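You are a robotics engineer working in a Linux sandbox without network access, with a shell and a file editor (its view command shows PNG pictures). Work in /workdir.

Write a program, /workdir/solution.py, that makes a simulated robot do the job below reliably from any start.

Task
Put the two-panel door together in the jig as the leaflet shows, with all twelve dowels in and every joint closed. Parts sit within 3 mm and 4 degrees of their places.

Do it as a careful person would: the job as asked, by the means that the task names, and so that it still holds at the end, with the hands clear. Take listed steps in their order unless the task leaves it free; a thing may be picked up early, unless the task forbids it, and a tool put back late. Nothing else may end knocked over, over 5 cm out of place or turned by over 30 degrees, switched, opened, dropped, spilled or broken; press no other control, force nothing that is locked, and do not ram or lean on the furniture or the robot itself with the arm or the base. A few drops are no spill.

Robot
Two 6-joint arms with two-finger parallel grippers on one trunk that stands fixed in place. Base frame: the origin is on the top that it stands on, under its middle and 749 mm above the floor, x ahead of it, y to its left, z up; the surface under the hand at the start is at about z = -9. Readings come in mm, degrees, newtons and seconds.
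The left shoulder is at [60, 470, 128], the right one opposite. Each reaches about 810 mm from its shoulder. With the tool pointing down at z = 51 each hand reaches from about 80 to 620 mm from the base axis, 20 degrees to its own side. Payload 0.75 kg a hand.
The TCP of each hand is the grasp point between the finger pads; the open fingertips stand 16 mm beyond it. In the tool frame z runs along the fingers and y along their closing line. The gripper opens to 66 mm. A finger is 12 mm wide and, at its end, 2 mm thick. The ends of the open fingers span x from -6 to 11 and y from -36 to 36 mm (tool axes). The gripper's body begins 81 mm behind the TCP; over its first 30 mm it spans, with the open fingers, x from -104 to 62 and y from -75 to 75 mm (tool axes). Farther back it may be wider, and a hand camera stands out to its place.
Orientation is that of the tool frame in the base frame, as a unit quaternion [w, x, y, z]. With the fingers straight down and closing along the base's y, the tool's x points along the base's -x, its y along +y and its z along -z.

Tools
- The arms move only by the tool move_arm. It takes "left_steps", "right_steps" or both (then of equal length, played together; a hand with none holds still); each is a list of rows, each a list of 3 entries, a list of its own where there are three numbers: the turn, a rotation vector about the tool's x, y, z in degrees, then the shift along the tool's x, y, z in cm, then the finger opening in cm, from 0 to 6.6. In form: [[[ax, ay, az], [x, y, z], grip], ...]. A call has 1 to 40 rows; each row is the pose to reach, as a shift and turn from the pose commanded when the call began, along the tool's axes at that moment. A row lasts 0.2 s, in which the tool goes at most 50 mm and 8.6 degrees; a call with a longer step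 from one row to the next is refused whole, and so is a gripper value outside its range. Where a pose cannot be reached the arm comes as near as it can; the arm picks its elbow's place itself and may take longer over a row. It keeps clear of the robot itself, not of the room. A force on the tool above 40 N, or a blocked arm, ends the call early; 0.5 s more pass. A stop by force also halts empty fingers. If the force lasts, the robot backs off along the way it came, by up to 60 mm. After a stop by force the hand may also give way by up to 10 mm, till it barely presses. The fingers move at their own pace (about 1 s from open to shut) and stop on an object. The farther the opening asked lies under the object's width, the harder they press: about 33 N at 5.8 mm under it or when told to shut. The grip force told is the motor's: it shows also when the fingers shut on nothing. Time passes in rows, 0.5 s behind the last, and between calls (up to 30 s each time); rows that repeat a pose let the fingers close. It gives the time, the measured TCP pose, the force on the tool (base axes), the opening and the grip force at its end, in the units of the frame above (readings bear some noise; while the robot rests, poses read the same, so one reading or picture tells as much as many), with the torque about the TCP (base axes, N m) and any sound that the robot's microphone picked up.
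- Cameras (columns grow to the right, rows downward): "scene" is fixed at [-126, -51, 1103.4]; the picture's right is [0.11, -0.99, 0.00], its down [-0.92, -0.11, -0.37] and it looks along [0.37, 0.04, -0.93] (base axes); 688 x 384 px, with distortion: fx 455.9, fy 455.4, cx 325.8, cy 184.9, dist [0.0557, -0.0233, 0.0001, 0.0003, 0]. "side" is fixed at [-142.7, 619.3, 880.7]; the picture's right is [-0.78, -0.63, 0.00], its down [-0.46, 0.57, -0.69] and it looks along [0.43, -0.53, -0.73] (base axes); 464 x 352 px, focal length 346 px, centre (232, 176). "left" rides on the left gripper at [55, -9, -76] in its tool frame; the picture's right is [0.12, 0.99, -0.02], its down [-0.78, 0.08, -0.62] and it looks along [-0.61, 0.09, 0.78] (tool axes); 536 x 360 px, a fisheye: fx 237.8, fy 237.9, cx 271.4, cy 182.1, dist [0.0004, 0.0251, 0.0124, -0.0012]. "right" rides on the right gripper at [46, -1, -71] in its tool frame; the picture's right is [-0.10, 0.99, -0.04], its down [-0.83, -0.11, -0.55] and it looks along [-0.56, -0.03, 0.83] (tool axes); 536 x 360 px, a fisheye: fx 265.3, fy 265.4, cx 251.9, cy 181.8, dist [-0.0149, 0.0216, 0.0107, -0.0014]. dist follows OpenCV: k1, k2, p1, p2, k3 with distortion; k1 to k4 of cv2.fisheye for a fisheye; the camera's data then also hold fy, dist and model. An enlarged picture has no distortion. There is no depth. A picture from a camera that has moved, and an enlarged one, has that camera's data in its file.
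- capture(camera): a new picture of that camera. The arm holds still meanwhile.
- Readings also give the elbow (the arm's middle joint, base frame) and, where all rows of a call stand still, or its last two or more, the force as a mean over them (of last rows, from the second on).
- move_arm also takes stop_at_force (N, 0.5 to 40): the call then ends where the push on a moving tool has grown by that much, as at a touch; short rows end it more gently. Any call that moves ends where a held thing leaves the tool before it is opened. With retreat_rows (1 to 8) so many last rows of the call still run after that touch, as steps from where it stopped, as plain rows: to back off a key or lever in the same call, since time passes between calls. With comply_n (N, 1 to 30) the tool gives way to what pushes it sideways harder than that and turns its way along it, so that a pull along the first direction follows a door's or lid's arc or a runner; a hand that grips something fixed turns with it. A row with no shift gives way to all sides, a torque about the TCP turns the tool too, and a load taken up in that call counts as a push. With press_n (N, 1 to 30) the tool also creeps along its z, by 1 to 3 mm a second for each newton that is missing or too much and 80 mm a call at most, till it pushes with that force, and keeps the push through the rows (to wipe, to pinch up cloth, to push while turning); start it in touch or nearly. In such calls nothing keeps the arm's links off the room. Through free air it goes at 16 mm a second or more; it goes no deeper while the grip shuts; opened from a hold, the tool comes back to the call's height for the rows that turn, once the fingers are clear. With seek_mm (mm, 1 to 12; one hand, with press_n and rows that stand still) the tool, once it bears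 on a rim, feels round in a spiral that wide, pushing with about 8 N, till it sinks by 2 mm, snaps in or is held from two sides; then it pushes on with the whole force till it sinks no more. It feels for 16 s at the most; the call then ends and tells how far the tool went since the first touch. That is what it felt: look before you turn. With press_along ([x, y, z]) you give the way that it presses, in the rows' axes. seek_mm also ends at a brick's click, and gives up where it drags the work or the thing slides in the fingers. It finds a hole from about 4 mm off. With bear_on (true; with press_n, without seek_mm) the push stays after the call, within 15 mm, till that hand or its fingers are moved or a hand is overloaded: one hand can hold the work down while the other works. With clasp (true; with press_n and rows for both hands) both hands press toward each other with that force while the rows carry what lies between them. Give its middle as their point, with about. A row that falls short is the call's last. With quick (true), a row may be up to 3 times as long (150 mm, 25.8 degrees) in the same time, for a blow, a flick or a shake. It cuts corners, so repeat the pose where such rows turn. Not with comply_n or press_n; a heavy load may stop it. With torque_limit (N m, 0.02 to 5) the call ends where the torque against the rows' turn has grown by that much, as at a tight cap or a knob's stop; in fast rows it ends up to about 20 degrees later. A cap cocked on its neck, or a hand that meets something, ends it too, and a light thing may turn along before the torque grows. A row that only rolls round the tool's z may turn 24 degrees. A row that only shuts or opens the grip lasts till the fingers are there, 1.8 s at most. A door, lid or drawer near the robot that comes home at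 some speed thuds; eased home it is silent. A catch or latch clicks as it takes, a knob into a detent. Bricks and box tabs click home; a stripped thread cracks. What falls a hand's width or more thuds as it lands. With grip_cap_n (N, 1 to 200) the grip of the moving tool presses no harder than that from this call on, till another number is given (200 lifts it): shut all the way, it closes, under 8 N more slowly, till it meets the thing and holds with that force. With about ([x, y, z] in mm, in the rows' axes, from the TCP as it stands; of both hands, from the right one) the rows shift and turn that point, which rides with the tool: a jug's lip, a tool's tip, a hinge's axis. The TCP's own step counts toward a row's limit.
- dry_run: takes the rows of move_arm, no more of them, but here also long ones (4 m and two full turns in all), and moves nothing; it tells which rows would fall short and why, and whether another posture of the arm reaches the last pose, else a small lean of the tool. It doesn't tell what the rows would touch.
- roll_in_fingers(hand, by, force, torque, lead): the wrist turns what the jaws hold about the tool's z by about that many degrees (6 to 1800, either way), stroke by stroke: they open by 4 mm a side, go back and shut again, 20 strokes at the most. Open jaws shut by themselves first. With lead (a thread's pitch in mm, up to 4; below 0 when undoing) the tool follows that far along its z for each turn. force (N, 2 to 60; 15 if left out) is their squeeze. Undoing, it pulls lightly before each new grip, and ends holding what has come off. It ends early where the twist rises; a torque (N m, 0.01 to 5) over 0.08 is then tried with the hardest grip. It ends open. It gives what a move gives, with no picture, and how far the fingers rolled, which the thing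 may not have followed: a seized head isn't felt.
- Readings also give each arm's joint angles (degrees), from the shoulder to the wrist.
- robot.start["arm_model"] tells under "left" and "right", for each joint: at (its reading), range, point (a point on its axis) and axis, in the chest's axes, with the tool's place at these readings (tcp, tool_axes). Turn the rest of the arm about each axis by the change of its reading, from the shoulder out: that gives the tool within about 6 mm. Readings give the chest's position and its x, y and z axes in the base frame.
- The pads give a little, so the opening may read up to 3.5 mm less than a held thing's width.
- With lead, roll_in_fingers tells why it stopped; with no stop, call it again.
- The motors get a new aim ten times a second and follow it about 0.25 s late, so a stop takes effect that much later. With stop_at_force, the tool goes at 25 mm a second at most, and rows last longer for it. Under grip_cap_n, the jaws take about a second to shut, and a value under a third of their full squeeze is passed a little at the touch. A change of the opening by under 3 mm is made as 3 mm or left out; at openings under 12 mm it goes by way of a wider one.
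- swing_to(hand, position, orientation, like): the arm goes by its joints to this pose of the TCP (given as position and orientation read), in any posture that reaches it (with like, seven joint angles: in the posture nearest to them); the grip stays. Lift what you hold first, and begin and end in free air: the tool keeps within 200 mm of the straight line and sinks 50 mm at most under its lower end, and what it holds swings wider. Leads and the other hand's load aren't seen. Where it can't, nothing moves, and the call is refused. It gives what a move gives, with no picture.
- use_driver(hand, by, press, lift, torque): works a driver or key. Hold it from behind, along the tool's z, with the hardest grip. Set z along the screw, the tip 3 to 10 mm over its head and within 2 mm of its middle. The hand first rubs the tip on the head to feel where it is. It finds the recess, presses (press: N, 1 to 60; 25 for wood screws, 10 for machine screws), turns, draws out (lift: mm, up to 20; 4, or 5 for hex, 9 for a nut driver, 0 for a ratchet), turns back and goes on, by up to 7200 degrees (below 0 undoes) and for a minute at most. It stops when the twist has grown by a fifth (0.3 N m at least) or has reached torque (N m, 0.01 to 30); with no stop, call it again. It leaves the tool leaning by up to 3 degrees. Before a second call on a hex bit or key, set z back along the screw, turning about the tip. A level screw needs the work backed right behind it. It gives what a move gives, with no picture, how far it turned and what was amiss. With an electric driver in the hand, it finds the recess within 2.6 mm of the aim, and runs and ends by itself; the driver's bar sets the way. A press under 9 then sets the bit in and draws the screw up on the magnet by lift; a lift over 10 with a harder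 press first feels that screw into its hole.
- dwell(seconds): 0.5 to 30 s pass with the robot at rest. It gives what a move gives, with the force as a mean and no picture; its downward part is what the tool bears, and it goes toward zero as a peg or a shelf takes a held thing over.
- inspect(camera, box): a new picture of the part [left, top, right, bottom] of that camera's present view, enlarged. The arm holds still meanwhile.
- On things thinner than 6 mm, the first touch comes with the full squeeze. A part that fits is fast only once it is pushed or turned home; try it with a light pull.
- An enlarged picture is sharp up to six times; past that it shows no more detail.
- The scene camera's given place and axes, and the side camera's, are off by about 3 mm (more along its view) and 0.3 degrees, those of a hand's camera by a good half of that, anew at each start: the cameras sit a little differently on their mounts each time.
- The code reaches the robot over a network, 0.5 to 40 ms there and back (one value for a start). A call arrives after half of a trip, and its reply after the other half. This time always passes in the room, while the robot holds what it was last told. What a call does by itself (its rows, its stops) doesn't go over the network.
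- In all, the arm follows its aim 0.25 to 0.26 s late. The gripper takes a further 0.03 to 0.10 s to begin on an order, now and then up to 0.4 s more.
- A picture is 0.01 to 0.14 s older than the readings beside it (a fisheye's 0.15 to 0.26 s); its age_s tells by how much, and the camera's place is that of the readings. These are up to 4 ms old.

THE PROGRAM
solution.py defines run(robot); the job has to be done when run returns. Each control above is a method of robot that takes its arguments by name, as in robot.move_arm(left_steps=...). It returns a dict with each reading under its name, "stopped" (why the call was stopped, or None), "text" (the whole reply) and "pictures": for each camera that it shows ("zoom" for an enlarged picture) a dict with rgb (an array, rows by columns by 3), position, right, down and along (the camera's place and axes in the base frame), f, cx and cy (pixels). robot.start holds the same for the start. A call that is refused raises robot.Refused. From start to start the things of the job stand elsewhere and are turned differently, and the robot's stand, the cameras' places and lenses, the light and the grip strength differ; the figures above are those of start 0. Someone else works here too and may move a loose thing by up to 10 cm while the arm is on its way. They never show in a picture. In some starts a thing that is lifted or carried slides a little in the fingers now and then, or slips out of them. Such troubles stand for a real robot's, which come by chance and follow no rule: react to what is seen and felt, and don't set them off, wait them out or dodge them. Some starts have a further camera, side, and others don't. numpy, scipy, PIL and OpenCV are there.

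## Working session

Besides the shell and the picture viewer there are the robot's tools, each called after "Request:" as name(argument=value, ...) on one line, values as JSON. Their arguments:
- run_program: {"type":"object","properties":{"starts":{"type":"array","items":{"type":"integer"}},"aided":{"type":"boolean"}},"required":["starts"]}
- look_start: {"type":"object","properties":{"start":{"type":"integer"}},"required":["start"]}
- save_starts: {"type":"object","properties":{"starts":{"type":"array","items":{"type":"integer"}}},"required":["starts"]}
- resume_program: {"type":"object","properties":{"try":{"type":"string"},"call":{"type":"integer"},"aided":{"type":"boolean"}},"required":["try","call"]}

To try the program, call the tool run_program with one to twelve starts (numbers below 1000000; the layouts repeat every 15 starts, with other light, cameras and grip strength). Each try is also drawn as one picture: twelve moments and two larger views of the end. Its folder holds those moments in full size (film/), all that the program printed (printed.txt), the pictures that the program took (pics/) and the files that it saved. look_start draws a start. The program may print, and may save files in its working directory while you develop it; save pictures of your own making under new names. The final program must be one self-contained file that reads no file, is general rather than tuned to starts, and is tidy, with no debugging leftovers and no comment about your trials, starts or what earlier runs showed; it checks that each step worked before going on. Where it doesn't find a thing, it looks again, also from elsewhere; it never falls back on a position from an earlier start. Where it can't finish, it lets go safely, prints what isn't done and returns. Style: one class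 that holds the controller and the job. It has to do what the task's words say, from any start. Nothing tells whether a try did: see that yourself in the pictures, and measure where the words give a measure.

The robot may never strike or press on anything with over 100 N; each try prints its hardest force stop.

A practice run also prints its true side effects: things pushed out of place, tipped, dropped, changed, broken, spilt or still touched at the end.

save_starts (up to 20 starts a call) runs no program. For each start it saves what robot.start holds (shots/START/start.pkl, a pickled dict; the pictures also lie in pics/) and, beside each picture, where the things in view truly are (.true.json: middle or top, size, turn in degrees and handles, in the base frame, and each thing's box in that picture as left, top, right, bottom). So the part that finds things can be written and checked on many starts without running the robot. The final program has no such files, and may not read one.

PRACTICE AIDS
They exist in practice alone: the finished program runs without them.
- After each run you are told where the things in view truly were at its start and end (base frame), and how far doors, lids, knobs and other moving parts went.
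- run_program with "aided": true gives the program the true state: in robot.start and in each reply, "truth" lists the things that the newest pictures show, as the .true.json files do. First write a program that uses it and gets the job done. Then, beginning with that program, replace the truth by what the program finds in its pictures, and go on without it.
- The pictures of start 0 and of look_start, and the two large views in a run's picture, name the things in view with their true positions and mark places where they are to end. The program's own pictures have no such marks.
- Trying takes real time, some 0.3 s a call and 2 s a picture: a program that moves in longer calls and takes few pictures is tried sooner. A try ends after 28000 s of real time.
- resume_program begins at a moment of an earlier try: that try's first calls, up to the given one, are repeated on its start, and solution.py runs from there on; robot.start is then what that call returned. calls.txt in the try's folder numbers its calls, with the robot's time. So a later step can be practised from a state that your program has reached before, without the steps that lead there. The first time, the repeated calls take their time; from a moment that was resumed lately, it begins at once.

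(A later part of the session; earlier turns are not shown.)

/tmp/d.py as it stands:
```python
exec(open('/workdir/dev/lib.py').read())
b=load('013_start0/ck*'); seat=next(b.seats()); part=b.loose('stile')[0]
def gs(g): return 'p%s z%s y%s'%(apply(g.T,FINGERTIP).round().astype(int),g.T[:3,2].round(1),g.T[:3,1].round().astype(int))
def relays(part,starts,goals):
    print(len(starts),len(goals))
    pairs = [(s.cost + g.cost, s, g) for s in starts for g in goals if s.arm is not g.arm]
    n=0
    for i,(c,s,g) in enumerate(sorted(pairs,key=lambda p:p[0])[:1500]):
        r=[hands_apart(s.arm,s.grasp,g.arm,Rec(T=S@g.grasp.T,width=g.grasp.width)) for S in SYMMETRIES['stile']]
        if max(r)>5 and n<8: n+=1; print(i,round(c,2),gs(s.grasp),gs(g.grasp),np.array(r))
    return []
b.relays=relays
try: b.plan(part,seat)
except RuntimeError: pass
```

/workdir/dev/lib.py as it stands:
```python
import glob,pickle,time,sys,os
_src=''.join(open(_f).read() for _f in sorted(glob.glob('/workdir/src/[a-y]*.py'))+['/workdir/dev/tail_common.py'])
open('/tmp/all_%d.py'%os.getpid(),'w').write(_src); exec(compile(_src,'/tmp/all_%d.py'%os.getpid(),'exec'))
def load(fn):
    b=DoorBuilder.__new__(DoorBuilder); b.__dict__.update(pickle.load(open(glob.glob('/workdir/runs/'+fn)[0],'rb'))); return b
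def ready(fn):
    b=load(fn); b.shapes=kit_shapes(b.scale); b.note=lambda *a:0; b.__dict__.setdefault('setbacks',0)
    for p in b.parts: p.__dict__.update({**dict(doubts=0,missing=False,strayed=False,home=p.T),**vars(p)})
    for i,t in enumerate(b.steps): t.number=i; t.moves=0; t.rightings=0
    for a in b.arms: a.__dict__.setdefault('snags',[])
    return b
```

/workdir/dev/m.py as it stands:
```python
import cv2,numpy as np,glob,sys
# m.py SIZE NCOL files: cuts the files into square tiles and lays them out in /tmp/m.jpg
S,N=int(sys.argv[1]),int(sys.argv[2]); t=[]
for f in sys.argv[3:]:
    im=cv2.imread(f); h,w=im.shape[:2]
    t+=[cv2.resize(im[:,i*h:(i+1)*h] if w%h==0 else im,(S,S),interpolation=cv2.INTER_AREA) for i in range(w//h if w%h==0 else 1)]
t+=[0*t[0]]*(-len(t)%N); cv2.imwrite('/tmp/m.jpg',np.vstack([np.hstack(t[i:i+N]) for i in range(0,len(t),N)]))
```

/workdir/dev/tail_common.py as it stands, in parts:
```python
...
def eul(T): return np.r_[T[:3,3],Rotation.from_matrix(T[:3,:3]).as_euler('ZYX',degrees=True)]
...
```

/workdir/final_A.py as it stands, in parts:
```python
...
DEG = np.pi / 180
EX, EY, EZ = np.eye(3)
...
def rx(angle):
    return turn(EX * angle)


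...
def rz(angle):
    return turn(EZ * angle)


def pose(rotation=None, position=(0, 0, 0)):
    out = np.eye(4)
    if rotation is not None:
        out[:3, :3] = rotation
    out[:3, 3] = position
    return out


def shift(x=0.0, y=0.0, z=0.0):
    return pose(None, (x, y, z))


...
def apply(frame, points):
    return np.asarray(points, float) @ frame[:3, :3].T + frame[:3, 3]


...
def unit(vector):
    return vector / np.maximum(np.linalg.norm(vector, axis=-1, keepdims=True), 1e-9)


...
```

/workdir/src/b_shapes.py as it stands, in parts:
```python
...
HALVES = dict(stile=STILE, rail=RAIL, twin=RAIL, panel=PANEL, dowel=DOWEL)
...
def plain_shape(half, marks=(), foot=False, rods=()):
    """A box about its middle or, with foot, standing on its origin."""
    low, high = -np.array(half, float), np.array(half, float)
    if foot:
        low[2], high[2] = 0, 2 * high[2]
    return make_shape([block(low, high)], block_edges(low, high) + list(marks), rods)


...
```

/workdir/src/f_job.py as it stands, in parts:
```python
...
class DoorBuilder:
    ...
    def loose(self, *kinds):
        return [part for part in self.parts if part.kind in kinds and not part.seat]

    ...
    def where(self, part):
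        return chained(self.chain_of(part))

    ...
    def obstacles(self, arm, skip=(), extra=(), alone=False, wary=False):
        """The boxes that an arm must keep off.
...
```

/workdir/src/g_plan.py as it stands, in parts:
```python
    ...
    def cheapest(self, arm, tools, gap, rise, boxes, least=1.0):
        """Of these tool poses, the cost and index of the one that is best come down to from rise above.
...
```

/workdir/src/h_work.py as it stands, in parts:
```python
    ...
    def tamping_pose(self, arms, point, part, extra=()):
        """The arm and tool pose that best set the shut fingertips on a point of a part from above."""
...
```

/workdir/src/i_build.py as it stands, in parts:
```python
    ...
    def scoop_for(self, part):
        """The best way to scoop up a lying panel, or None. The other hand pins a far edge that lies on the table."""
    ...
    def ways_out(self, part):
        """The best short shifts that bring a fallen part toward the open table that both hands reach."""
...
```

```bash
cd /workdir && cat > /tmp/c2.py <<'E'
import sys,glob,re; sys.path.insert(0,'dev')
from lib import *
b=ready('053_start154/ck_710.pkl')
b.waists=[(plain_shape(half), shift(*arm.shoulder[:2], 70)) for arm in b.arms for half in ((72, 72, 80), (88, 40, 62), (40, 88, 62))]
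print([ (t.number) for t in b.steps if not t.part][:2], eul(b.jig.T).round(), b.table, b.scale)
for p in b.parts:
    if not p.seat and p.kind!='dowel': print(p.kind,eul(b.where(p)).round(),p.holder and p.holder.name)
p=b.loose('panel')[0]
for yaw in (-130,-40):
  for dz in (0,-1.5,-3):
    p.T=pose(rz(yaw*DEG)@rx(np.pi/2),(104,225,b.table+2.5*b.scale+dz)); p.strayed=True
    t0=time.time()
    m=b.scoop_for(p)
    print(yaw,dz,'scoop',m and (m.arm.name,m.cost,m.flat,len(m.pins)),time.time()-t0)
    half, boxes = np.diag(HALVES[p.kind] * b.scale), b.obstacles(b.left, skip=[p], alone=True)
    top = max(np.r_[half, -half], key=lambda face: p.T[2, :3] @ unit(face))
    spots = [apply(p.T, top + 0.85 * end) for end in np.r_[[0 * EZ], half, -half] if not end @ top]
    ways=b.ways_out(p); print([w.round() for w in ways])
    for spot in spots:
        press = b.tamping_pose(b.arms, spot, p)
        print(spot.round(),press.arm.name,round(press.cost,1),[round(b.cheapest(press.arm, [shift(*way) @ press.tool], 0, 25, boxes)[0],1) for way in ways])
E
python3 /tmp/c2.py; cat runs/070_start1009/printed.txt | tail -30
```

```text
[10, 11] [287.  25.  -4.  87.  -0.   0.] -3.577693553577996 0.963978675850685
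jig [287.  25.  -4.  87.  -0.   0.] None
tray [ 211. -316.   -3.   87.    0.   -0.] None
stile [ 407.   43.    4. -105.   -1.   91.] None
rack [ 361. -325.   -2.   87.    0.    0.] None
panel [ 392. -327.   93.   87.   -0.   -2.] None
panel [ 330. -323.   93.   87.   -0.    2.] None
-130 0 scoop None 1.1863563060760498
[array([ -0., -60.,   0.]), array([ 23., -55.,   0.]), array([ 11., -28.,   0.]), array([-23., -55.,   0.])]
[104. 225.   1.] left 0.6 [np.float64(0.5), np.float64(0.5), np.float64(0.5), np.float64(0.5)]
[ 66. 179.   1.] left 0.6 [np.float64(0.5), np.float64(0.5), np.float64(0.5), inf]
[ 45. 275.   1.] left 1.0 [np.float64(0.5), np.float64(0.5), np.float64(0.5), np.float64(0.5)]
[142. 271.   1.] left 0.7 [np.float64(0.5), np.float64(0.5), np.float64(0.5), np.float64(0.5)]
[163. 175.   1.] left 0.6 [np.float64(0.5), np.float64(0.5), np.float64(0.5), np.float64(0.5)]
-130 -1.5 scoop None 1.1974198818206787
[array([ 23., -55.,   0.]), array([ -0., -60.,   0.]), array([ -0., -30.,   0.]), array([ 11., -28.,   0.])]
[104. 225.  -0.] left 0.9 [np.float64(0.7), np.float64(0.7), np.float64(0.7), np.float64(0.7)]
[ 66. 179.  -0.] left 0.9 [np.float64(0.7), np.float64(0.7), np.float64(0.7), np.float64(0.7)]
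[ 45. 275.  -0.] left 1.3 [np.float64(0.7), np.float64(0.7), np.float64(0.8), np.float64(0.8)]
[142. 271.  -0.] left 1.0 [np.float64(0.7), np.float64(0.7), np.float64(0.7), np.float64(0.7)]
[163. 175.  -0.] left 0.8 [np.float64(0.7), np.float64(0.7), np.float64(0.7), np.float64(0.7)]
-130 -3 scoop None 1.216156244277954
[array([ -0., -60.,   0.]), array([ 23., -55.,   0.]), array([-23., -55.,   0.]), array([ 11., -28.,   0.])]
[104. 225.  -2.] left 1.7 [np.float64(1.5), np.float64(1.5), np.float64(1.5), np.float64(1.5)]
[ 66. 179.  -2.] left 1.7 [np.float64(1.5), np.float64(1.5), inf, np.float64(1.5)]
[ 45. 275.  -2.] left 2.1 [np.float64(1.5), np.float64(1.5), np.float64(1.5), np.float64(1.6)]
[142. 271.  -2.] left 1.8 [np.float64(1.5), np.float64(1.5), np.float64(1.5), np.float64(1.5)]
[163. 175.  -2.] left 1.6 [np.float64(1.5), np.float64(1.5), np.float64(1.5), np.float64(1.5)]
-40 0 scoop ('left', np.float64(-2.3228137894484187), True, 1) 1.4451067447662354
[array([ -0., -60.,   0.]), array([ 23., -55.,   0.]), array([-23., -55.,   0.]), array([ 11., -28.,   0.])]
[104. 225.   1.] left 0.6 [np.float64(0.5), np.float64(0.5), np.float64(0.5), np.float64(0.5)]
[150. 187.   1.] left 0.6 [np.float64(0.5), np.float64(0.5), np.float64(0.5), np.float64(0.5)]
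[ 54. 166.   1.] left 0.6 [inf, np.float64(0.5), inf, np.float64(0.5)]
[ 58. 263.   1.] left 0.9 [np.float64(0.5), np.float64(0.5), np.float64(0.5), np.float64(0.5)]
[154. 284.   1.] left 0.8 [np.float64(0.5), np.float64(0.5), np.float64(0.5), np.float64(0.5)]
-40 -1.5 scoop ('left', np.float64(-2.1228137894484185), True, 1) 1.40213942527771
[array([ -0., -60.,   0.]), array([ -0., -30.,   0.]), array([ 23., -55.,   0.]), array([ 21., -21.,   0.])]
[104. 225.  -0.] left 0.9 [np.float64(0.7), np.float64(0.7), np.float64(0.7), np.float64(0.7)]
[150. 187.  -0.] left 0.8 [np.float64(0.7), np.float64(0.7), np.float64(0.7), np.float64(0.7)]
[ 54. 166.  -0.] left 0.9 [inf, inf, np.float64(0.7), np.float64(0.7)]
[ 58. 263.  -0.] left 1.1 [np.float64(0.7), np.float64(0.7), np.float64(0.7), np.float64(0.8)]
[154. 284.  -0.] left 1.1 [np.float64(0.7), np.float64(0.7), np.float64(0.7), np.float64(0.7)]
-40 -3 scoop None 1.605086088180542
[array([ -0., -60.,   0.]), array([ 23., -55.,   0.]), array([ 11., -28.,   0.]), array([ 42., -42.,   0.])]
[104. 225.  -2.] left 1.7 [np.float64(1.5), np.float64(1.5), np.float64(1.5), np.float64(1.5)]
[150. 187.  -2.] left 1.6 [np.float64(1.5), np.float64(1.5), np.float64(1.5), np.float64(1.5)]
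[ 54. 166.  -2.] left 1.7 [inf, np.float64(1.5), np.float64(1.5), np.float64(1.5)]
[ 58. 263.  -2.] left 1.9 [np.float64(1.5), np.float64(1.5), np.float64(1.5), np.float64(1.5)]
[154. 284.  -2.] left 1.9 [np.float64(1.5), np.float64(1.5), np.float64(1.5), np.float64(1.5)]
Setback: a rail is not where it was.
Setback: the panel has slipped out of the left hand.
One look is left out: the right arm has no free way.
One look is left out: the left arm was stopped: out of reach.
Setback: the panel cannot be found.
Setback: a twin is not where it was.
Setback: a twin is not where it was.
Setback: a rail is not where it was.
Setback: no hand can get at the panel.
Setback: no hand can get at the panel.
Setback: no hand can get at the panel.
Setback: no hand can get at the panel.
Setback: no hand can get at the panel.
Setback: no hand can get at the panel.
Setback: no hand can get at the panel.
Setback: no hand can get at the panel.
Setback: no hand can get at the panel.
Setback: no hand can get at the panel.
Setback: no hand can get at the panel.
Giving up: the panel does not get home.
Not done: panel (step 11), panel (step 12), dowel (step 13), dowel (step 14), dowel (step 15), dowel (step 16), dowel (step 17), dowel (step 18), stile (step 19)
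```

```bash
cd /workdir; cat dev/pv.sh dev/ps.py dev/pj.py; ls runs/070_start1009/pics | grep -v json | tail -150 | awk '{printf "%s ",$0}' | sed 's/.png//g' | cut -c1-2500
```

```text
#!/bin/bash
# pv.sh RUN FROM TO SIZE NCOL : montage of the program's pictures
cd /workdir; f=""; for i in $(seq $2 $3); do p=runs/$1/pics/$(printf %03d $i)_zoom.png; [ -f $p ] && f="$f $p" && echo -n "$i "; done; python3 dev/m.py $4 $5 $f
import json,glob,sys,itertools
fs=sorted(glob.glob('/workdir/runs/%s/pics/*zoom.json'%sys.argv[1]),key=lambda f:int(f.split('/')[-1].split('_')[0]))
r=[(int(f.split('/')[-1].split('_')[0]),json.load(open(f))['position'][2]>900) for f in fs]
print([(g[0][0],len(g)) for g in (list(g) for k,g in itertools.groupby(r,lambda x:x[1]) if k)])
import json,glob,sys
# pj.py RUN FROM TO : camera places of the program's pictures
fs=sorted(glob.glob('/workdir/runs/%s/pics/*.json'%sys.argv[1]),key=lambda f:int(f.split('/')[-1].split('_')[0]))
for f in fs:
    n=int(f.split('/')[-1].split('_')[0])
    if int(sys.argv[2])<=n<=int(sys.argv[3]):
        d=json.load(open(f)); print(n,'S' if d['position'][2]>900 else ([round(x) for x in d['position']],[round(x,1) for x in d['along']]),end='; ')
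print()
454_zoom 455_zoom 459_zoom 465_zoom 474_zoom 476_zoom 480_zoom 497_zoom 499_zoom 504_zoom 508_zoom 521_zoom 522_zoom 532_zoom 535_zoom 540_zoom 544_zoom 546_zoom 554_zoom 560_zoom 564_zoom 568_zoom 572_zoom 584_zoom 585_zoom 594_zoom 599_zoom 604_zoom 608_zoom 612_zoom 618_zoom 624_zoom 625_zoom 630_zoom 634_zoom 641_zoom 645_zoom 649_zoom 653_zoom 657_zoom 660_zoom 669_zoom 674_zoom 677_zoom 681_zoom 697_zoom 698_zoom 699_zoom 700_zoom 701_zoom 702_zoom 703_zoom 704_zoom 708_zoom 713_zoom 715_zoom 729_zoom 730_zoom 731_zoom 732_zoom 733_zoom 734_zoom 735_zoom 736_zoom 740_zoom 743_zoom 745_zoom 758_zoom 759_zoom 760_zoom 761_zoom 762_zoom 763_zoom 764_zoom 765_zoom 769_zoom 774_zoom 776_zoom 792_zoom 793_zoom 794_zoom 795_zoom 796_zoom 797_zoom 798_zoom 799_zoom 806_zoom 810_zoom 812_zoom 827_zoom 828_zoom 829_zoom 830_zoom 831_zoom 832_zoom 833_zoom 834_zoom 838_zoom 843_zoom 845_zoom 860_zoom 861_zoom 862_zoom 863_zoom 864_zoom 865_zoom 866_zoom 867_zoom 872_zoom 876_zoom 878_zoom 894_zoom 895_zoom 896_zoom 897_zoom 898_zoom 899_zoom 900_zoom 901_zoom 904_zoom 909_zoom 912_zoom 921_zoom 922_zoom 931_zoom 935_zoom 939_zoom 947_zoom 948_zoom 952_zoom 960_zoom 962_zoom 965_zoom 971_zoom 973_zoom 976_zoom 982_zoom 983_zoom 985_zoom 987_zoom 988_zoom 989_zoom 990_zoom 991_zoom 992_zoom 993_zoom 996_zoom 997_zoom 998_zoom 999_zoom 
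```

```bash
cd /workdir && python3 dev/pj.py 070_start1009 985 1400 | cut -c1-4000
```

```text
985 ([138, 30, 369], [0.8, 0.1, -0.6]); 987 S; 988 S; 989 S; 990 S; 991 S; 992 S; 993 ([138, 30, 369], [0.8, 0.1, -0.6]); 996 S; 997 S; 998 S; 999 S; 1000 S; 1001 S; 1006 S; 1007 S; 1008 S; 1009 S; 1010 S; 1011 S; 1012 S; 1017 ([161, 60, 212], [0.5, -0.2, -0.8]); 1020 ([286, -132, 283], [0.2, 0.8, -0.5]); 1021 S; 1026 ([366, 161, 284], [0.0, -0.7, -0.7]); 1029 ([449, -72, 247], [-0.9, 0.3, -0.3]); 1033 S; 1034 S; 1041 ([179, 43, 154], [0.4, 0.2, -0.9]); 1043 ([449, -71, 157], [-0.5, 0.2, -0.8]); 1050 ([402, 167, 182], [-0.1, -0.9, -0.5]); 1053 S; 1054 S; 1056 ([436, 203, 152], [-0.3, -0.3, -0.9]); 1058 ([400, -89, 152], [0.0, 0.9, -0.5]); 1060 ([393, -260, 130], [-0.3, 0.7, -0.7]); 1063 S; 1065 ([219, -468, 182], [0.7, 0.6, -0.4]); 1068 ([119, 308, 180], [-0.4, 0.3, -0.9]); 1069 S; 1071 ([155, 220, 148], [-0.8, 0.3, -0.4]); 1082 ([89, 292, 133], [-0.5, -0.1, -0.9]); 1087 ([230, 613, 132], [-0.3, -0.4, -0.9]); 1088 S; 1090 ([320, 632, 151], [-0.3, -0.6, -0.7]); 1095 ([176, 210, 204], [-0.3, 0.8, -0.4]); 1097 ([226, 615, 134], [-0.3, -0.4, -0.9]); 1102 S; 1103 S; 1105 ([386, 229, 165], [0.2, -0.7, -0.7]); 1107 ([422, -66, 165], [-0.2, 0.4, -0.9]); 1109 ([244, 609, 139], [-0.8, -0.6, -0.3]); 1110 S; 1111 S; 1112 S; 1113 S; 1114 S; 1115 S; 1119 S; 1120 S; 1121 S; 1122 S; 1123 S; 1124 S; 1125 S; 1126 S; 1128 ([391, 228, 149], [0.1, -0.9, -0.5]); 1130 ([349, -91, 149], [0.3, 0.7, -0.7]); 1131 S; 1138 ([162, 131, 218], [0.8, -0.5, -0.4]); 1146 ([124, -94, 212], [0.5, 0.5, -0.7]); 1148 ([461, 101, 180], [-0.8, 0.0, -0.6]); 1149 S; 1151 ([396, 236, 154], [-0.6, 0.2, -0.8]); 1157 ([159, 58, 154], [0.2, 0.9, -0.5]); 1163 S; 1164 S; 1168 ([148, 42, 117], [0.7, 0.4, -0.5]); 1170 ([449, -70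, 156], [-0.5, 0.2, -0.8]); 1171 S; 1178 ([367, 195, 224], [0.3, -0.5, -0.8]); 1180 ([228, -102, 378], [0.5, 0.3, -0.8]); 1184 S; 1185 S; 1187 ([320, 460, 250], [-0.2, -0.7, -0.7]); 1192 ([175, 168, 273], [-0.1, 0.6, -0.8]); 1198 ([414, -178, 134], [-0.8, -0.4, -0.5]); 1201 ([119, 308, 181], [-0.4, 0.3, -0.9]); 1202 S; 1204 ([121, 195, 150], [-0.7, 0.3, -0.7]); 1207 ([264, 464, 149], [-0.5, -0.7, -0.5]); 1213 ([88, 293, 133], [-0.5, -0.1, -0.9]); 1217 ([217, 479, 133], [-0.1, 0.6, -0.8]); 1221 S; 1222 S; 1226 ([194, 150, 158], [0.4, -0.7, -0.6]); 1228 ([370, -84, 262], [0.1, 0.4, -0.9]); 1229 S; 1234 ([143, -53, 198], [0.8, 0.5, -0.3]); 1237 ([465, -76, 104], [-0.8, 0.5, -0.3]); 1238 ([143, -53, 198], [0.8, 0.5, -0.3]); 1241 ([456, -72, 164], [-0.9, 0.3, -0.2]); 1247 ([88, -164, 194], [0.7, 0.4, -0.6]); 1250 ([293, 88, 312], [0.0, -0.9, -0.4]); 1251 S; 1252 S; 1253 S; 1254 S; 1255 S; 1256 S; 1257 S; 1258 ([293, 88, 312], [0.0, -0.9, -0.4]); 1261 ([108, -74, 158], [0.9, 0.2, -0.4]); 1265 ([457, -71, 165], [-0.9, 0.3, -0.2]); 1266 S; 1267 S; 1268 S; 1269 S; 1270 S; 1271 S; 1275 S; 1276 S; 1277 S; 1278 S; 1279 S; 1280 S; 1281 S; 1284 ([285, 246, 335], [0.3, -0.8, -0.5]); 1287 ([286, -133, 281], [0.0, 0.9, -0.4]); 1288 S; 1291 ([56, 105, 204], [0.7, 0.2, -0.7]); 1293 ([129, -73, 206], [0.5, 0.8, -0.4]); 1300 ([195, 124, 121], [0.3, -0.7, -0.6]); 1310 ([289, 111, 304], [0.2, -1.0, -0.1]); 1311 ([258, -137, 389], [0.5, 0.7, -0.5]); 1312 S; 1320 ([274, -38, 279], [0.1, 0.7, -0.7]); 1325 ([149, 26, 135], [0.8, 0.4, -0.5]); 1328 ([213, 149, 104], [0.1, -1.0, -0.1]); 1329 S; 1335 ([274, -39, 261], [0.1, 0.7, -0.7]); 1338 ([150, 22, 134], [0.8, 0.4, -0.5]); 1346 ([456, 124, 163], [-0.9, -0.1, -0.3]); 1347 S; 1355 ([271, -52, 316], [0.1, 0.7, -0.7]); 1356 ([456, 124, 163], [-0.9, -0.1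, -0.3]); 1363 ([114, 126, 162], [1.0, -0.2, -0.2]); 1364 ([271, -52, 316], [0.1, 0.7, -0.7]); 1368 ([136, -7, 164], [0.6, -0.3, -0.7]); 1375 ([410, 88, 198], [-0.4, -0.5, -0.8]); 1376 ([410, 88, 198], [-0.4, -0.5, -0.8]); 1380 ([210, 121, 168], [0.3, 0.6, -0.8]); 1385 ([490, -139, 153], [-0.5, 0.9, 0.1]); 1386 S; 1387 S; 1388 S; 1389 S; 1390 S; 1391 S; 1394 S; 1395 S; 1396 S; 1397 S; 1398 S; 1399 S; 1400 S; 
```

```bash
cd /workdir && dev/pv.sh 070_start1009 1360 1400 360 5; tail -20 runs/070_start1009/calls.txt | cut -c1-150
```

```text
1363 1364 1368 1375 1376 1380 1385 1386 1387 1388 1389 1390 1391 1394 1395 1396 1397 1398 1399 1400 1428 4705.7 s inspect
1429 4705.7 s inspect
1430 4705.8 s inspect
1431 4705.8 s inspect
1432 4705.8 s inspect
1433 4705.8 s inspect
1434 4706.0 s inspect
1435 4706.0 s inspect
1436 4706.0 s inspect
1437 4706.0 s inspect
1438 4706.0 s inspect
1439 4706.0 s inspect
1440 4706.0 s inspect
1441 4708.6 s inspect
1442 4708.6 s inspect
1443 4708.6 s inspect
1444 4708.7 s inspect
1445 4708.7 s inspect
1446 4708.7 s inspect
1447 4708.7 s inspect
```

View /tmp/m.jpg

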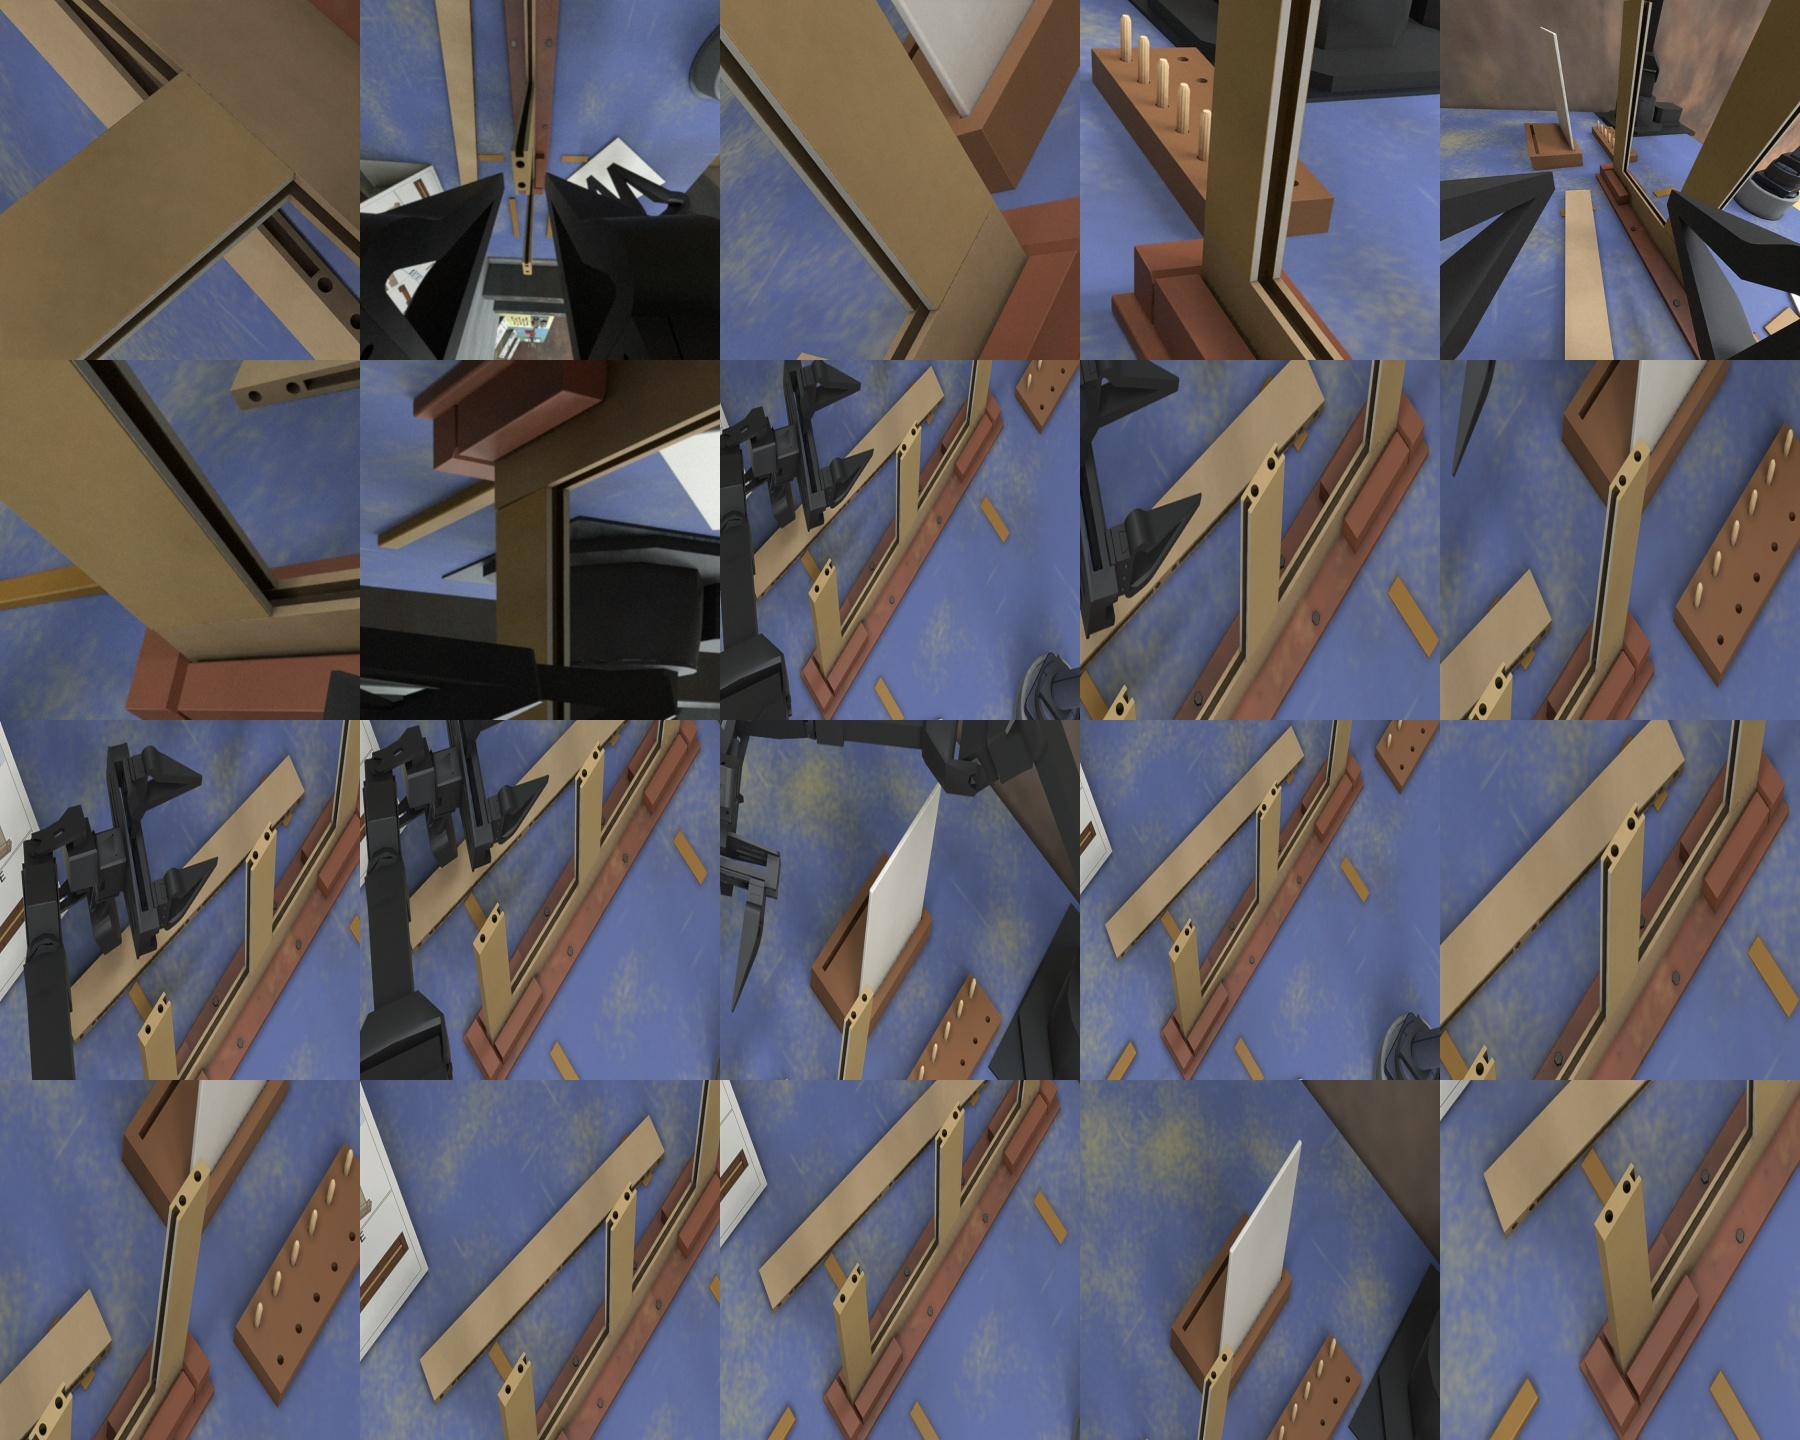

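```bash
cd /workdir && cat src/c_vision.py
```

```text
# ---------------------------------------------------------------- fitting outlines to pictures

def camera_pose(picture):
    axes = np.c_[picture["right"], picture["down"], picture["along"]]
    return pose(Rotation.from_matrix(axes).as_matrix(), picture["position"])


def make_view(picture, chain, things, screens=()):
    """A picture with its camera's chain of poses, the (shape, chain) pairs in it and what else hides them."""
    image = cv2.GaussianBlur(np.asarray(picture["rgb"], np.float32), (0, 0), 0.7)
    image *= 110.0 / max(np.percentile(image[::6, ::6].mean(axis=2), 70), 25.0)
    grain = np.median(np.linalg.norm(image[::4, 2::4] - image[::4, :-2:4], axis=2))
    return Rec(image=image, f=picture["f"], centre=np.array([picture["cx"], picture["cy"]]) - 0.5, chain=list(chain),
               things=list(things), screens=list(screens), floor=max(2.0, 0.6 * grain), nearness=None)


def project(view, points):
    local = apply(inv(chained(view.chain)), points)
    depth = np.maximum(local[..., 2:], 1e-3)
    return local[..., :2] / depth * view.f + view.centre, local[..., 2]


def colours(view, pixels):
    flat = np.asarray(pixels, np.float32).reshape(len(pixels), -1, 2)
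    got = cv2.remap(view.image, flat[..., 0], flat[..., 1], cv2.INTER_LINEAR, borderMode=cv2.BORDER_REPLICATE)
    return got.reshape(np.shape(pixels)[:-1] + (3,))


def in_frame(view, pixels, depth, border=4):
    size = np.array(view.image.shape[1::-1])
    return (depth > 15) & (pixels > border).all(axis=-1) & (pixels < size - 1 - border).all(axis=-1)


def blocked(eye, points, bodies):
    """Which points a convex solid of the (shape, chain) pairs hides from the eye."""
    out = np.zeros(len(points), bool)
    if not len(points):
        return out
    for shape, chain in bodies:
        back = inv(chained(chain))
        start = apply(back, eye)
        rays = apply(back, points) - start
        lengths = np.linalg.norm(rays, axis=1)
        for solid in shape.solids:
            along = np.clip(rays @ (solid.middle - start) / lengths ** 2, 0, 1)
            close = np.linalg.norm(start + rays * along[:, None] - solid.middle, axis=1) < solid.radius
            which = np.flatnonzero(close & ~out)
            if not len(which):
                continue
            rate = rays[which] @ solid.planes[:, :3].T
            rate[np.abs(rate) < 1e-9] = 1e-9
            at = -(solid.planes[:, :3] @ start + solid.planes[:, 3] + 0.15) / rate
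            enter = np.where(rate < 0, at, 0).max(axis=1).clip(0)
            leave = np.where(rate > 0, at, 1).min(axis=1).clip(max=1)
            out[which] = leave > enter
    return out


def seen(view, points):
    pixels, depth = project(view, points)
    return in_frame(view, pixels, depth) & ~blocked(chained(view.chain)[:3, 3], points, view.things + view.screens)


def outline(view, shape, chain, pitch):
    """Points of a shape's edges that show in a view, with their directions, in the shape's frame."""
    frame = chained(chain)
    eye = chained(view.chain)[:3, 3]
    local_eye = apply(inv(frame), eye)
    sight = unit(local_eye - shape.edges[:, 0])
    fronts = np.einsum("nj,nkj->nk", sight, shape.edges[:, 2:])
    facing = fronts.prod(axis=1) < 0 if shape.blunt else fronts.max(axis=1) > 0.1
    points, ways, lines = [shape.edges[facing, 0]], [shape.edges[facing, 1]], [shape.lines[facing]]
    for number, rod in enumerate(shape.rods):
        rod_points, rod_ways, rod_lines = rod_outline(rod, local_eye)
        points.append(rod_points)
        ways.append(rod_ways)
        lines.append(rod_lines + 1000 + 20 * number)
    points, ways, lines = np.concatenate(points), np.concatenate(ways), np.concatenate(lines)
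    pixels, depth = project(view, apply(frame, points))
    keep = np.flatnonzero(in_frame(view, pixels, depth))
    cells = (pixels[keep] // pitch).astype(np.int64)
    keep = keep[np.unique((lines[keep] * 1000 + cells[:, 0]) * 1000 + cells[:, 1], return_index=True)[1]]
    keep = keep[~blocked(eye, apply(frame, points[keep]), view.things + view.screens)]
    return Rec(view=view, shape=shape, chain=chain, points=points[keep], ways=ways[keep], lines=lines[keep])


def locate(trace):
    frame = chained(trace.chain)
    trace.world = apply(frame, trace.points)
    trace.pixels, trace.depth = project(trace.view, trace.world)


def pixel_jacobian(trace, nodes):
    """How a trace's pixels move with a twist of each node: points x 2 x (6 a node)."""
    view = trace.view
    axes = chained(view.chain)[:3, :3]
    flat = (trace.pixels - view.centre) / view.f
    by_world = (axes.T[None, :2] - flat[:, :, None] * axes.T[None, 2:]) * (view.f / trace.depth)[:, None, None]
    out = np.zeros((len(flat), 2, 6 * len(nodes)))
    for sign, chain in ((1, trace.chain), (-1, view.chain)):
        frame = np.eye(4)
        for link in chain:
            frame = frame @ link.T
            for k, free in enumerate(nodes):
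                if free is link:
                    by_shift = sign * by_world @ frame[:3, :3]
                    out[:, :, 6 * k:6 * k + 3] += by_shift
                    out[:, :, 6 * k + 3:6 * k + 6] += np.cross(apply(inv(frame), trace.world)[:, None], by_shift)
    return out


def traces_of(views, nodes, pitch, only=None):
    traces = []
    for view in views:
        for shape, chain in view.things:
            moves = any(sum(link is free for link in chain + view.chain) == 1 for free in nodes) or not nodes
            if not moves or (only is not None and not any(chain[-1] is link for link in only)):
                continue
            trace = outline(view, shape, chain, pitch)
            if len(trace.points):
                locate(trace)
                ahead = project(view, apply(chained(chain), trace.points + 0.2 * trace.ways))[0]
                trace.along = unit(ahead - trace.pixels)
                trace.normal = trace.along[:, ::-1] * [1, -1]
                traces.append(trace)
    return traces


def find_edges(trace, reach):
    """Looks across each outline point for up to four steps in colour."""
    steps = np.arange(-int(reach) - 2, int(reach) + 3)
    spots = (trace.pixels[:, None, None] + trace.normal[:, None, None] * steps[None, :, None, None]
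             + trace.along[:, None, None] * np.array([-1.3, 0, 1.3])[None, None, :, None])
    profile = colours(trace.view, spots).mean(axis=2)
    slope = np.linalg.norm(profile[:, 2:] - profile[:, :-2], axis=2) / 2
    before, here, after = slope[:, :-2], slope[:, 1:-1], slope[:, 2:]
    peaks = np.where((here > before) & (here >= after) & (here > trace.view.floor), here, 0)
    offsets = steps[2:-2] + 0.5 * (before - after) / np.minimum(before - 2 * here + after, -1e-6)
    best = np.argsort(-peaks, axis=1)[:, :4]
    strength = np.take_along_axis(peaks, best, axis=1)
    trace.trust = strength ** 2 / (strength ** 2 + (3 * trace.view.floor) ** 2)
    offsets = np.where(strength > 0, np.take_along_axis(offsets, best, axis=1), 0)
    trace.found = (trace.pixels * trace.normal).sum(axis=1)[:, None] + offsets


def match_edges(trace, width):
    """Gives each outline point its likeliest edge, the distance to it and a weight."""
    gaps = trace.found - (trace.pixels * trace.normal).sum(axis=1)[:, None]
    weights = trace.trust / (1 + (gaps / width) ** 2) ** 2
    pick = weights.argmax(axis=1)[:, None]
    trace.gap = np.take_along_axis(gaps, pick, axis=1)[:, 0]
    trace.weight = np.take_along_axis(weights, pick, axis=1)[:, 0]


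def fit(views, free, reaches=(8, 4, 2), only=None, shared=None):
    """Moves nodes till the outlines lie on the pictures' edges.

    free lists (node, spread[, expected pose]). Each column of shared is a further source of error that twists all
    nodes together; its size is given back as "sources".
    """
    nodes = [entry[0] for entry in free]
    means = [entry[2] if len(entry) > 2 else entry[0].T.copy() for entry in free]
    size = 6 * len(nodes)
    shared = np.zeros((size, 0)) if shared is None else shared
    own = block_diag(*[np.diag(entry[1]) if np.ndim(entry[1]) == 1 else entry[1] for entry in free])
    prior = np.linalg.inv(own @ own.T + shared @ shared.T + 1e-10 * np.eye(size))

    def strayed():
        return np.concatenate([twist_between(mean, link.T) for link, mean in zip(nodes, means)])

    traces, info = [], prior
    for reach in reaches:
        traces = traces_of(views, nodes, 8, only)
        for trace in traces:
            find_edges(trace, reach)
            trace.rows = np.einsum("ni,nij->nj", trace.normal, pixel_jacobian(trace, nodes))
            counts = np.unique(trace.lines, return_inverse=True, return_counts=True)
            trace.share = 1 / (0.35 ** 2 + 0.2 ** 2 * counts[2][counts[1]])
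        for width in np.maximum(np.array([0.8, 0.6, 0.45, 0.35]) * reach, 1.0):
            info, pull = prior.copy(), -prior @ strayed()
            for trace in traces:
                locate(trace)
                match_edges(trace, width)
                weighted = trace.rows.T * (trace.weight * trace.share / max(width / 1.5, 1) ** 2)
                info += weighted @ trace.rows
                pull += weighted @ trace.gap
            for link, step in zip(nodes, np.linalg.solve(info, pull).reshape(-1, 6)):
                link.T = twisted(link.T, step)
    for trace in traces:
        locate(trace)
        match_edges(trace, 1.5)
    return Rec(traces=traces, sources=shared.T @ prior @ strayed())


def support(traces, link=None):
    """The share of outline points that lie on an edge, and their number."""
    hits = [(np.abs(t.gap) < 1.3) & (t.weight > 0.05) for t in traces if link is None or t.chain[-1] is link]
    hits = np.concatenate(hits) if hits else np.zeros(0)
    return hits.sum() / max(len(hits), 1), int(hits.sum())


def agreement(views, link=None, credit=0.0):
    """The share of an outline, or of all, that lies within a third of a millimetre of an edge; short lines count more.

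    With credit, a thing of which little shows is given the benefit of the doubt.
    """
    hits, total = credit, credit + 0.5
    for trace in traces_of(views, [], 8, link and [link]):
        find_edges(trace, 5)
        match_edges(trace, 2.5)
        _, line_of, counts = np.unique(trace.lines, return_inverse=True, return_counts=True)
        weights = counts[line_of] ** -0.5
        close = np.abs(trace.gap) < np.maximum(1.4, trace.view.f / trace.depth / 3)
        hits += weights @ (close & (trace.weight > 0.02))
        total += weights.sum()
    return hits / total


def edge_nearness(view):
    """For eight directions, each pixel's distance to the next edge that runs that way."""
    if view.nearness is None:
        smooth = cv2.GaussianBlur(view.image, (0, 0), 0.8)
        gx, gy = (cv2.Sobel(smooth, cv2.CV_32F, a, 1 - a) / 8 for a in (1, 0))
        xx, yy, xy = (gx * gx).sum(axis=2), (gy * gy).sum(axis=2), (gx * gy).sum(axis=2)
        angle = 0.5 * np.arctan2(2 * xy, xx - yy)
        size = np.sqrt(xx + yy) * 16
        edges = cv2.Canny((size * np.cos(angle)).astype(np.int16), (size * np.sin(angle)).astype(np.int16),
                          24 * view.floor, 56 * view.floor, L2gradient=True) > 0
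        view.nearness = np.stack([
            cv2.distanceTransform(np.uint8(~(edges & (np.abs(np.sin(angle - k * np.pi / 8)) < 0.36))), cv2.DIST_L2, 3)
            for k in range(8)]).clip(0, 200).astype(np.float16)
    return view.nearness


def search(views, link, twists, width, only=None):
    """Tries many twists of one node and keeps the one whose outlines lie nearest to edges."""
    scores = np.zeros(len(twists))
    twists = np.asarray(twists, np.float32)
    for trace in traces_of(views, [link], 14, only):
        nearness = edge_nearness(trace.view)
        bins = np.round(np.arctan2(trace.normal[:, 1], trace.normal[:, 0]) / (np.pi / 8)).astype(int) % 8
        rates = pixel_jacobian(trace, [link]).astype(np.float32)
        for k, (pixel, rate) in enumerate(zip(trace.pixels.astype(np.float32), rates)):
            u, v = (pixel[:, None] + 0.5 + rate @ twists.T).astype(int)
            inside = (u >= 0) & (v >= 0) & (u < nearness.shape[2]) & (v < nearness.shape[1])
            gaps = np.float32(nearness[bins[k], v * inside, u * inside])
            scores += np.where(inside, 1 / (1 + (gaps / width) ** 2), 0.25)
    if scores.any():
        link.T = twisted(link.T, twists[scores.argmax()].astype(float))


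def twist_grid(spans, mm, angle):
    """All twists within the spans in steps of mm and angle, the small ones first."""
    steps = np.r_[np.ones(3) * mm, np.ones(3) * angle]
    grid = np.array(list(itertools.product(*[np.arange(-count, count + 1) for count in np.round(spans / steps)])))
    return grid[np.argsort((grid ** 2).sum(axis=1))] * steps
```

```bash
cd /workdir && sed -n 85,162p src/d_survey.py; sed -n 1,60p src/f_job.py; dev/pv.sh 070_start1009 1221 1258 360 5
```

```text
    heights = table + np.abs(frames[:, 2, :3]) @ half + rng.choice([0, 0, 0, 8, 18, 28], count)
    pixels = rng.uniform(size=(count, 2)) * view.image.shape[1::-1]
    rays = np.c_[pixels - view.centre, np.full(count, view.f)] @ frame[:3, :3].T
    frames[:, :3, 3] = frame[:3, 3] + rays * ((heights - frame[2, 3]) / np.minimum(rays[:, 2], -1))[:, None]
    return frames


def shades(view, pixels):
    return cv2.remap(view.pale, np.float32(pixels), None, cv2.INTER_LINEAR)


def box_cover(view, half, frames):
    """For poses of a box: how much of a view's paleness it covers, as a share of its largest face."""
    faces = np.searchsorted(np.cumsum(1 / half) / (1 / half).sum(), np.arange(240) / 240)
    points = 2 * (np.arange(240)[:, None] * [0.81917, 0.67104, 0.5497] % 1) - 1
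    points = np.where(np.eye(3)[faces], np.sign(points), points) * half
    pixels = project(view, points @ frames[:, :3, :3].transpose(0, 2, 1) + frames[:, None, :3, 3])[0]
    facing = np.abs(np.einsum("nij,ni->nj", frames[:, :3, :3], unit(frames[:, :3, 3] - chained(view.chain)[:3, 3])))
    return (shades(view, pixels) * facing[:, faces]).mean(axis=1) * (half.min() / half).sum()


def rod_contrast(view, half, frames):
    """For poses of a dowel: how much paler it shows than what lies on both its sides and beyond both its ends."""
    stations = np.linspace(-0.85, 0.85, 7)[:, None] * half[2]
    spine, depth = project(view, frames[:, None, :3, 3] + stations * frames[:, None, :3, 2])
    along = unit(spine[:, -1:] - spine[:, :1]) * half[0] * view.f / np.maximum(depth[:, 3:4, None], 1)
    across = along[..., ::-1] * [1, -1]
    inner = np.mean([shades(view, spine + share * across) for share in (-0.5, 0, 0.5)], axis=0)
    sides = inner - np.maximum(shades(view, spine + 1.6 * across), shades(view, spine - 1.6 * across))
    ends = inner[:, ::6] - shades(view, spine[:, ::6] + along * [[-1.9], [1.9]])
    eye = chained(view.chain)[:3, 3]
    side_on = np.linalg.norm(np.cross(unit(frames[:, :3, 3] - eye), frames[:, :3, 2]), axis=1)
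    contrast = np.clip(1.5 * np.c_[sides, ends, ends, ends], 0.02, 1).prod(axis=1) ** 0.24
    shown = in_frame(view, spine, depth, 12).all(axis=1) & ~blocked(eye, frames[:, :3, 3], view.known)
    return contrast * np.minimum(2 * side_on ** 2, 1) * shown


def breed(score, frames, half, rng):
    """Improves on poses of a part of this half size by chance and choice. Gives the best score and its pose."""
    levers = np.r_[1, 1, 1, np.maximum(np.roll(half, 1), np.roll(half, 2))]
    for step in np.geomspace(half.max() / 5, 0.5, 24):
        scores = np.concatenate([score(batch) for batch in np.array_split(frames, len(frames) // 1100 + 1)])
        best = frames[np.argsort(-scores)[:40]]
        twists = rng.normal(size=(1000, 6)) * rng.uniform(size=(1000, 6)) ** 2 * 2 * step / levers
        frames = np.r_[best, np.repeat(best, 25, axis=0) @ poses_of(twists)]
    return scores.max(), frames[0]


def resting_spread(frame, level, height, tilt, yaw):
    """A spread in a thing's own axes that tells level directions from the upright one."""
    up = frame[2, :3] ** 2
    return spread(level + (height - level) * up, tilt + (yaw - tilt) * up)


def groove_evidence(views, part, shape, side):
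    """How strongly the middle of a long narrow face differs from its lips, and how well that face was seen."""
    long = int(shape.half.argmax())
    along, outward = np.eye(3)[long], np.eye(3)[2 - long] * side
    stations = np.r_[np.linspace(-0.75, -0.15, 15), np.linspace(0.15, 0.75, 15)]
    middles = (stations[:, None] * along + outward) * shape.half
    points = apply(part.T, middles[:, None] + np.linspace(-0.72, 0.72, 13)[:, None] * EY * shape.half)
    marks, weights = [0.0], [1e-6]
    for view in views:
        pixels = project(view, points)[0]
        widths = np.linalg.norm(pixels[:, -1] - pixels[:, 0], axis=1)
        ahead = unit(project(view, points[:, 0] + part.T[:3, long])[0] - pixels[:, 0])
        widths *= np.sqrt(np.clip(1 - (unit(pixels[:, -1] - pixels[:, 0]) * ahead).sum(axis=1) ** 2, 0, 1))
        shown = seen(view, points[:, 0]) & seen(view, points[:, -1]) & (widths > 5)
        if shown.any():
            light = np.log(colours(view, pixels[shown]).mean(axis=2) + 5)
            mirror = light[:, ::-1]
            rims = np.minimum(np.maximum.accumulate(light, axis=1), np.maximum.accumulate(mirror, axis=1)[:, ::-1])
            ridges = np.maximum(np.minimum.accumulate(light, axis=1), np.minimum.accumulate(mirror, axis=1)[:, ::-1])
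            marks += list(np.maximum(rims - light, light - ridges).max(axis=1))
            weights += list(np.minimum(widths[shown], 14) - 5)
    return np.average(marks, weights=weights), sum(weights)


# ---------------------------------------------------------------- the job

# Joint angles of the right arm in degrees; the left arm takes their mirror image.
PARKED = (8, -40, 90, 0, 100, 0)
STOCKTAKING = [(84, 0, 121, -40, 54, 120), (56, 42, 49, 6, 106, 144), (50, -16, 114, 41, 51, 69),
               (56, 47, 42, 22, 80, 46), (85, -6, 125, -67, 44, -61), (80, 21, 86, -41, 87, -78),
               (48, 35, 68, 38, 63, -124)]
HOVER = 14.0
ASIDE = 105.0
LIKELY = 0.15
SCOOP_GAP = 40.0
STRADDLE_GAP = 56.0


class DoorBuilder:
    """Drives both arms, keeps track of the parts and builds the door. A step that fails raises RuntimeError."""

    def __init__(self, robot):
        self.robot, self.troubles = robot, (RuntimeError, ValueError, cv2.error, robot.Refused)
        self.rng = np.random.default_rng(1)
        self.arms = [make_arm(name, robot.start) for name in ("left", "right")]
        self.left, self.right = self.arms
        self.scale, self.shapes = 1.0, kit_shapes(1.0)
        self.table, self.parts, self.room, self.waists, self.steps = -5.0, [], [], [], []
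        self.overhead = self.scene = self.jig = self.tray = self.leaflet = self.upright = self.door = None
        self.setbacks = 0
        self.read(robot.start)
        self.lose_aims()

    # ------------------------------------------------------------ what is where

    def other(self, arm):
        return self.right if arm is self.left else self.left

    def add(self, kind, frame):
        self.parts.append(Rec(kind=kind, T=np.array(frame), holder=None, seat=None, passes=0, doubts=0,
                              missing=False, strayed=False))
        return self.parts[-1]

    def loose(self, *kinds):
        return [part for part in self.parts if part.kind in kinds and not part.seat]

    def chain_of(self, part, tools=None):
        """A part's pose is given in the hand that holds it, in the door once it is placed, else in the base frame."""
        if part.holder:
            return [tools[part.holder.name] if tools else part.holder.tool, part]
        return [self.door, part.seat.sway, part] if part.seat else [part]

    def where(self, part):
        return chained(self.chain_of(part))

    def mislay(self, part):
        """Counts a part as missing from where it was last known."""
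        part.T = part.last = self.where(part)
        if part.holder:
            part.holder.held = None
        if part.seat:
            part.seat.part, part.seat.done = None, False
        part.holder, part.seat, part.doubts, part.missing = None, None, 0, True

1221 1222 1226 1228 1229 1234 1237 1238 1241 1247 1250 1251 1252 1253 1254 1255 1256 1257 1258 
```

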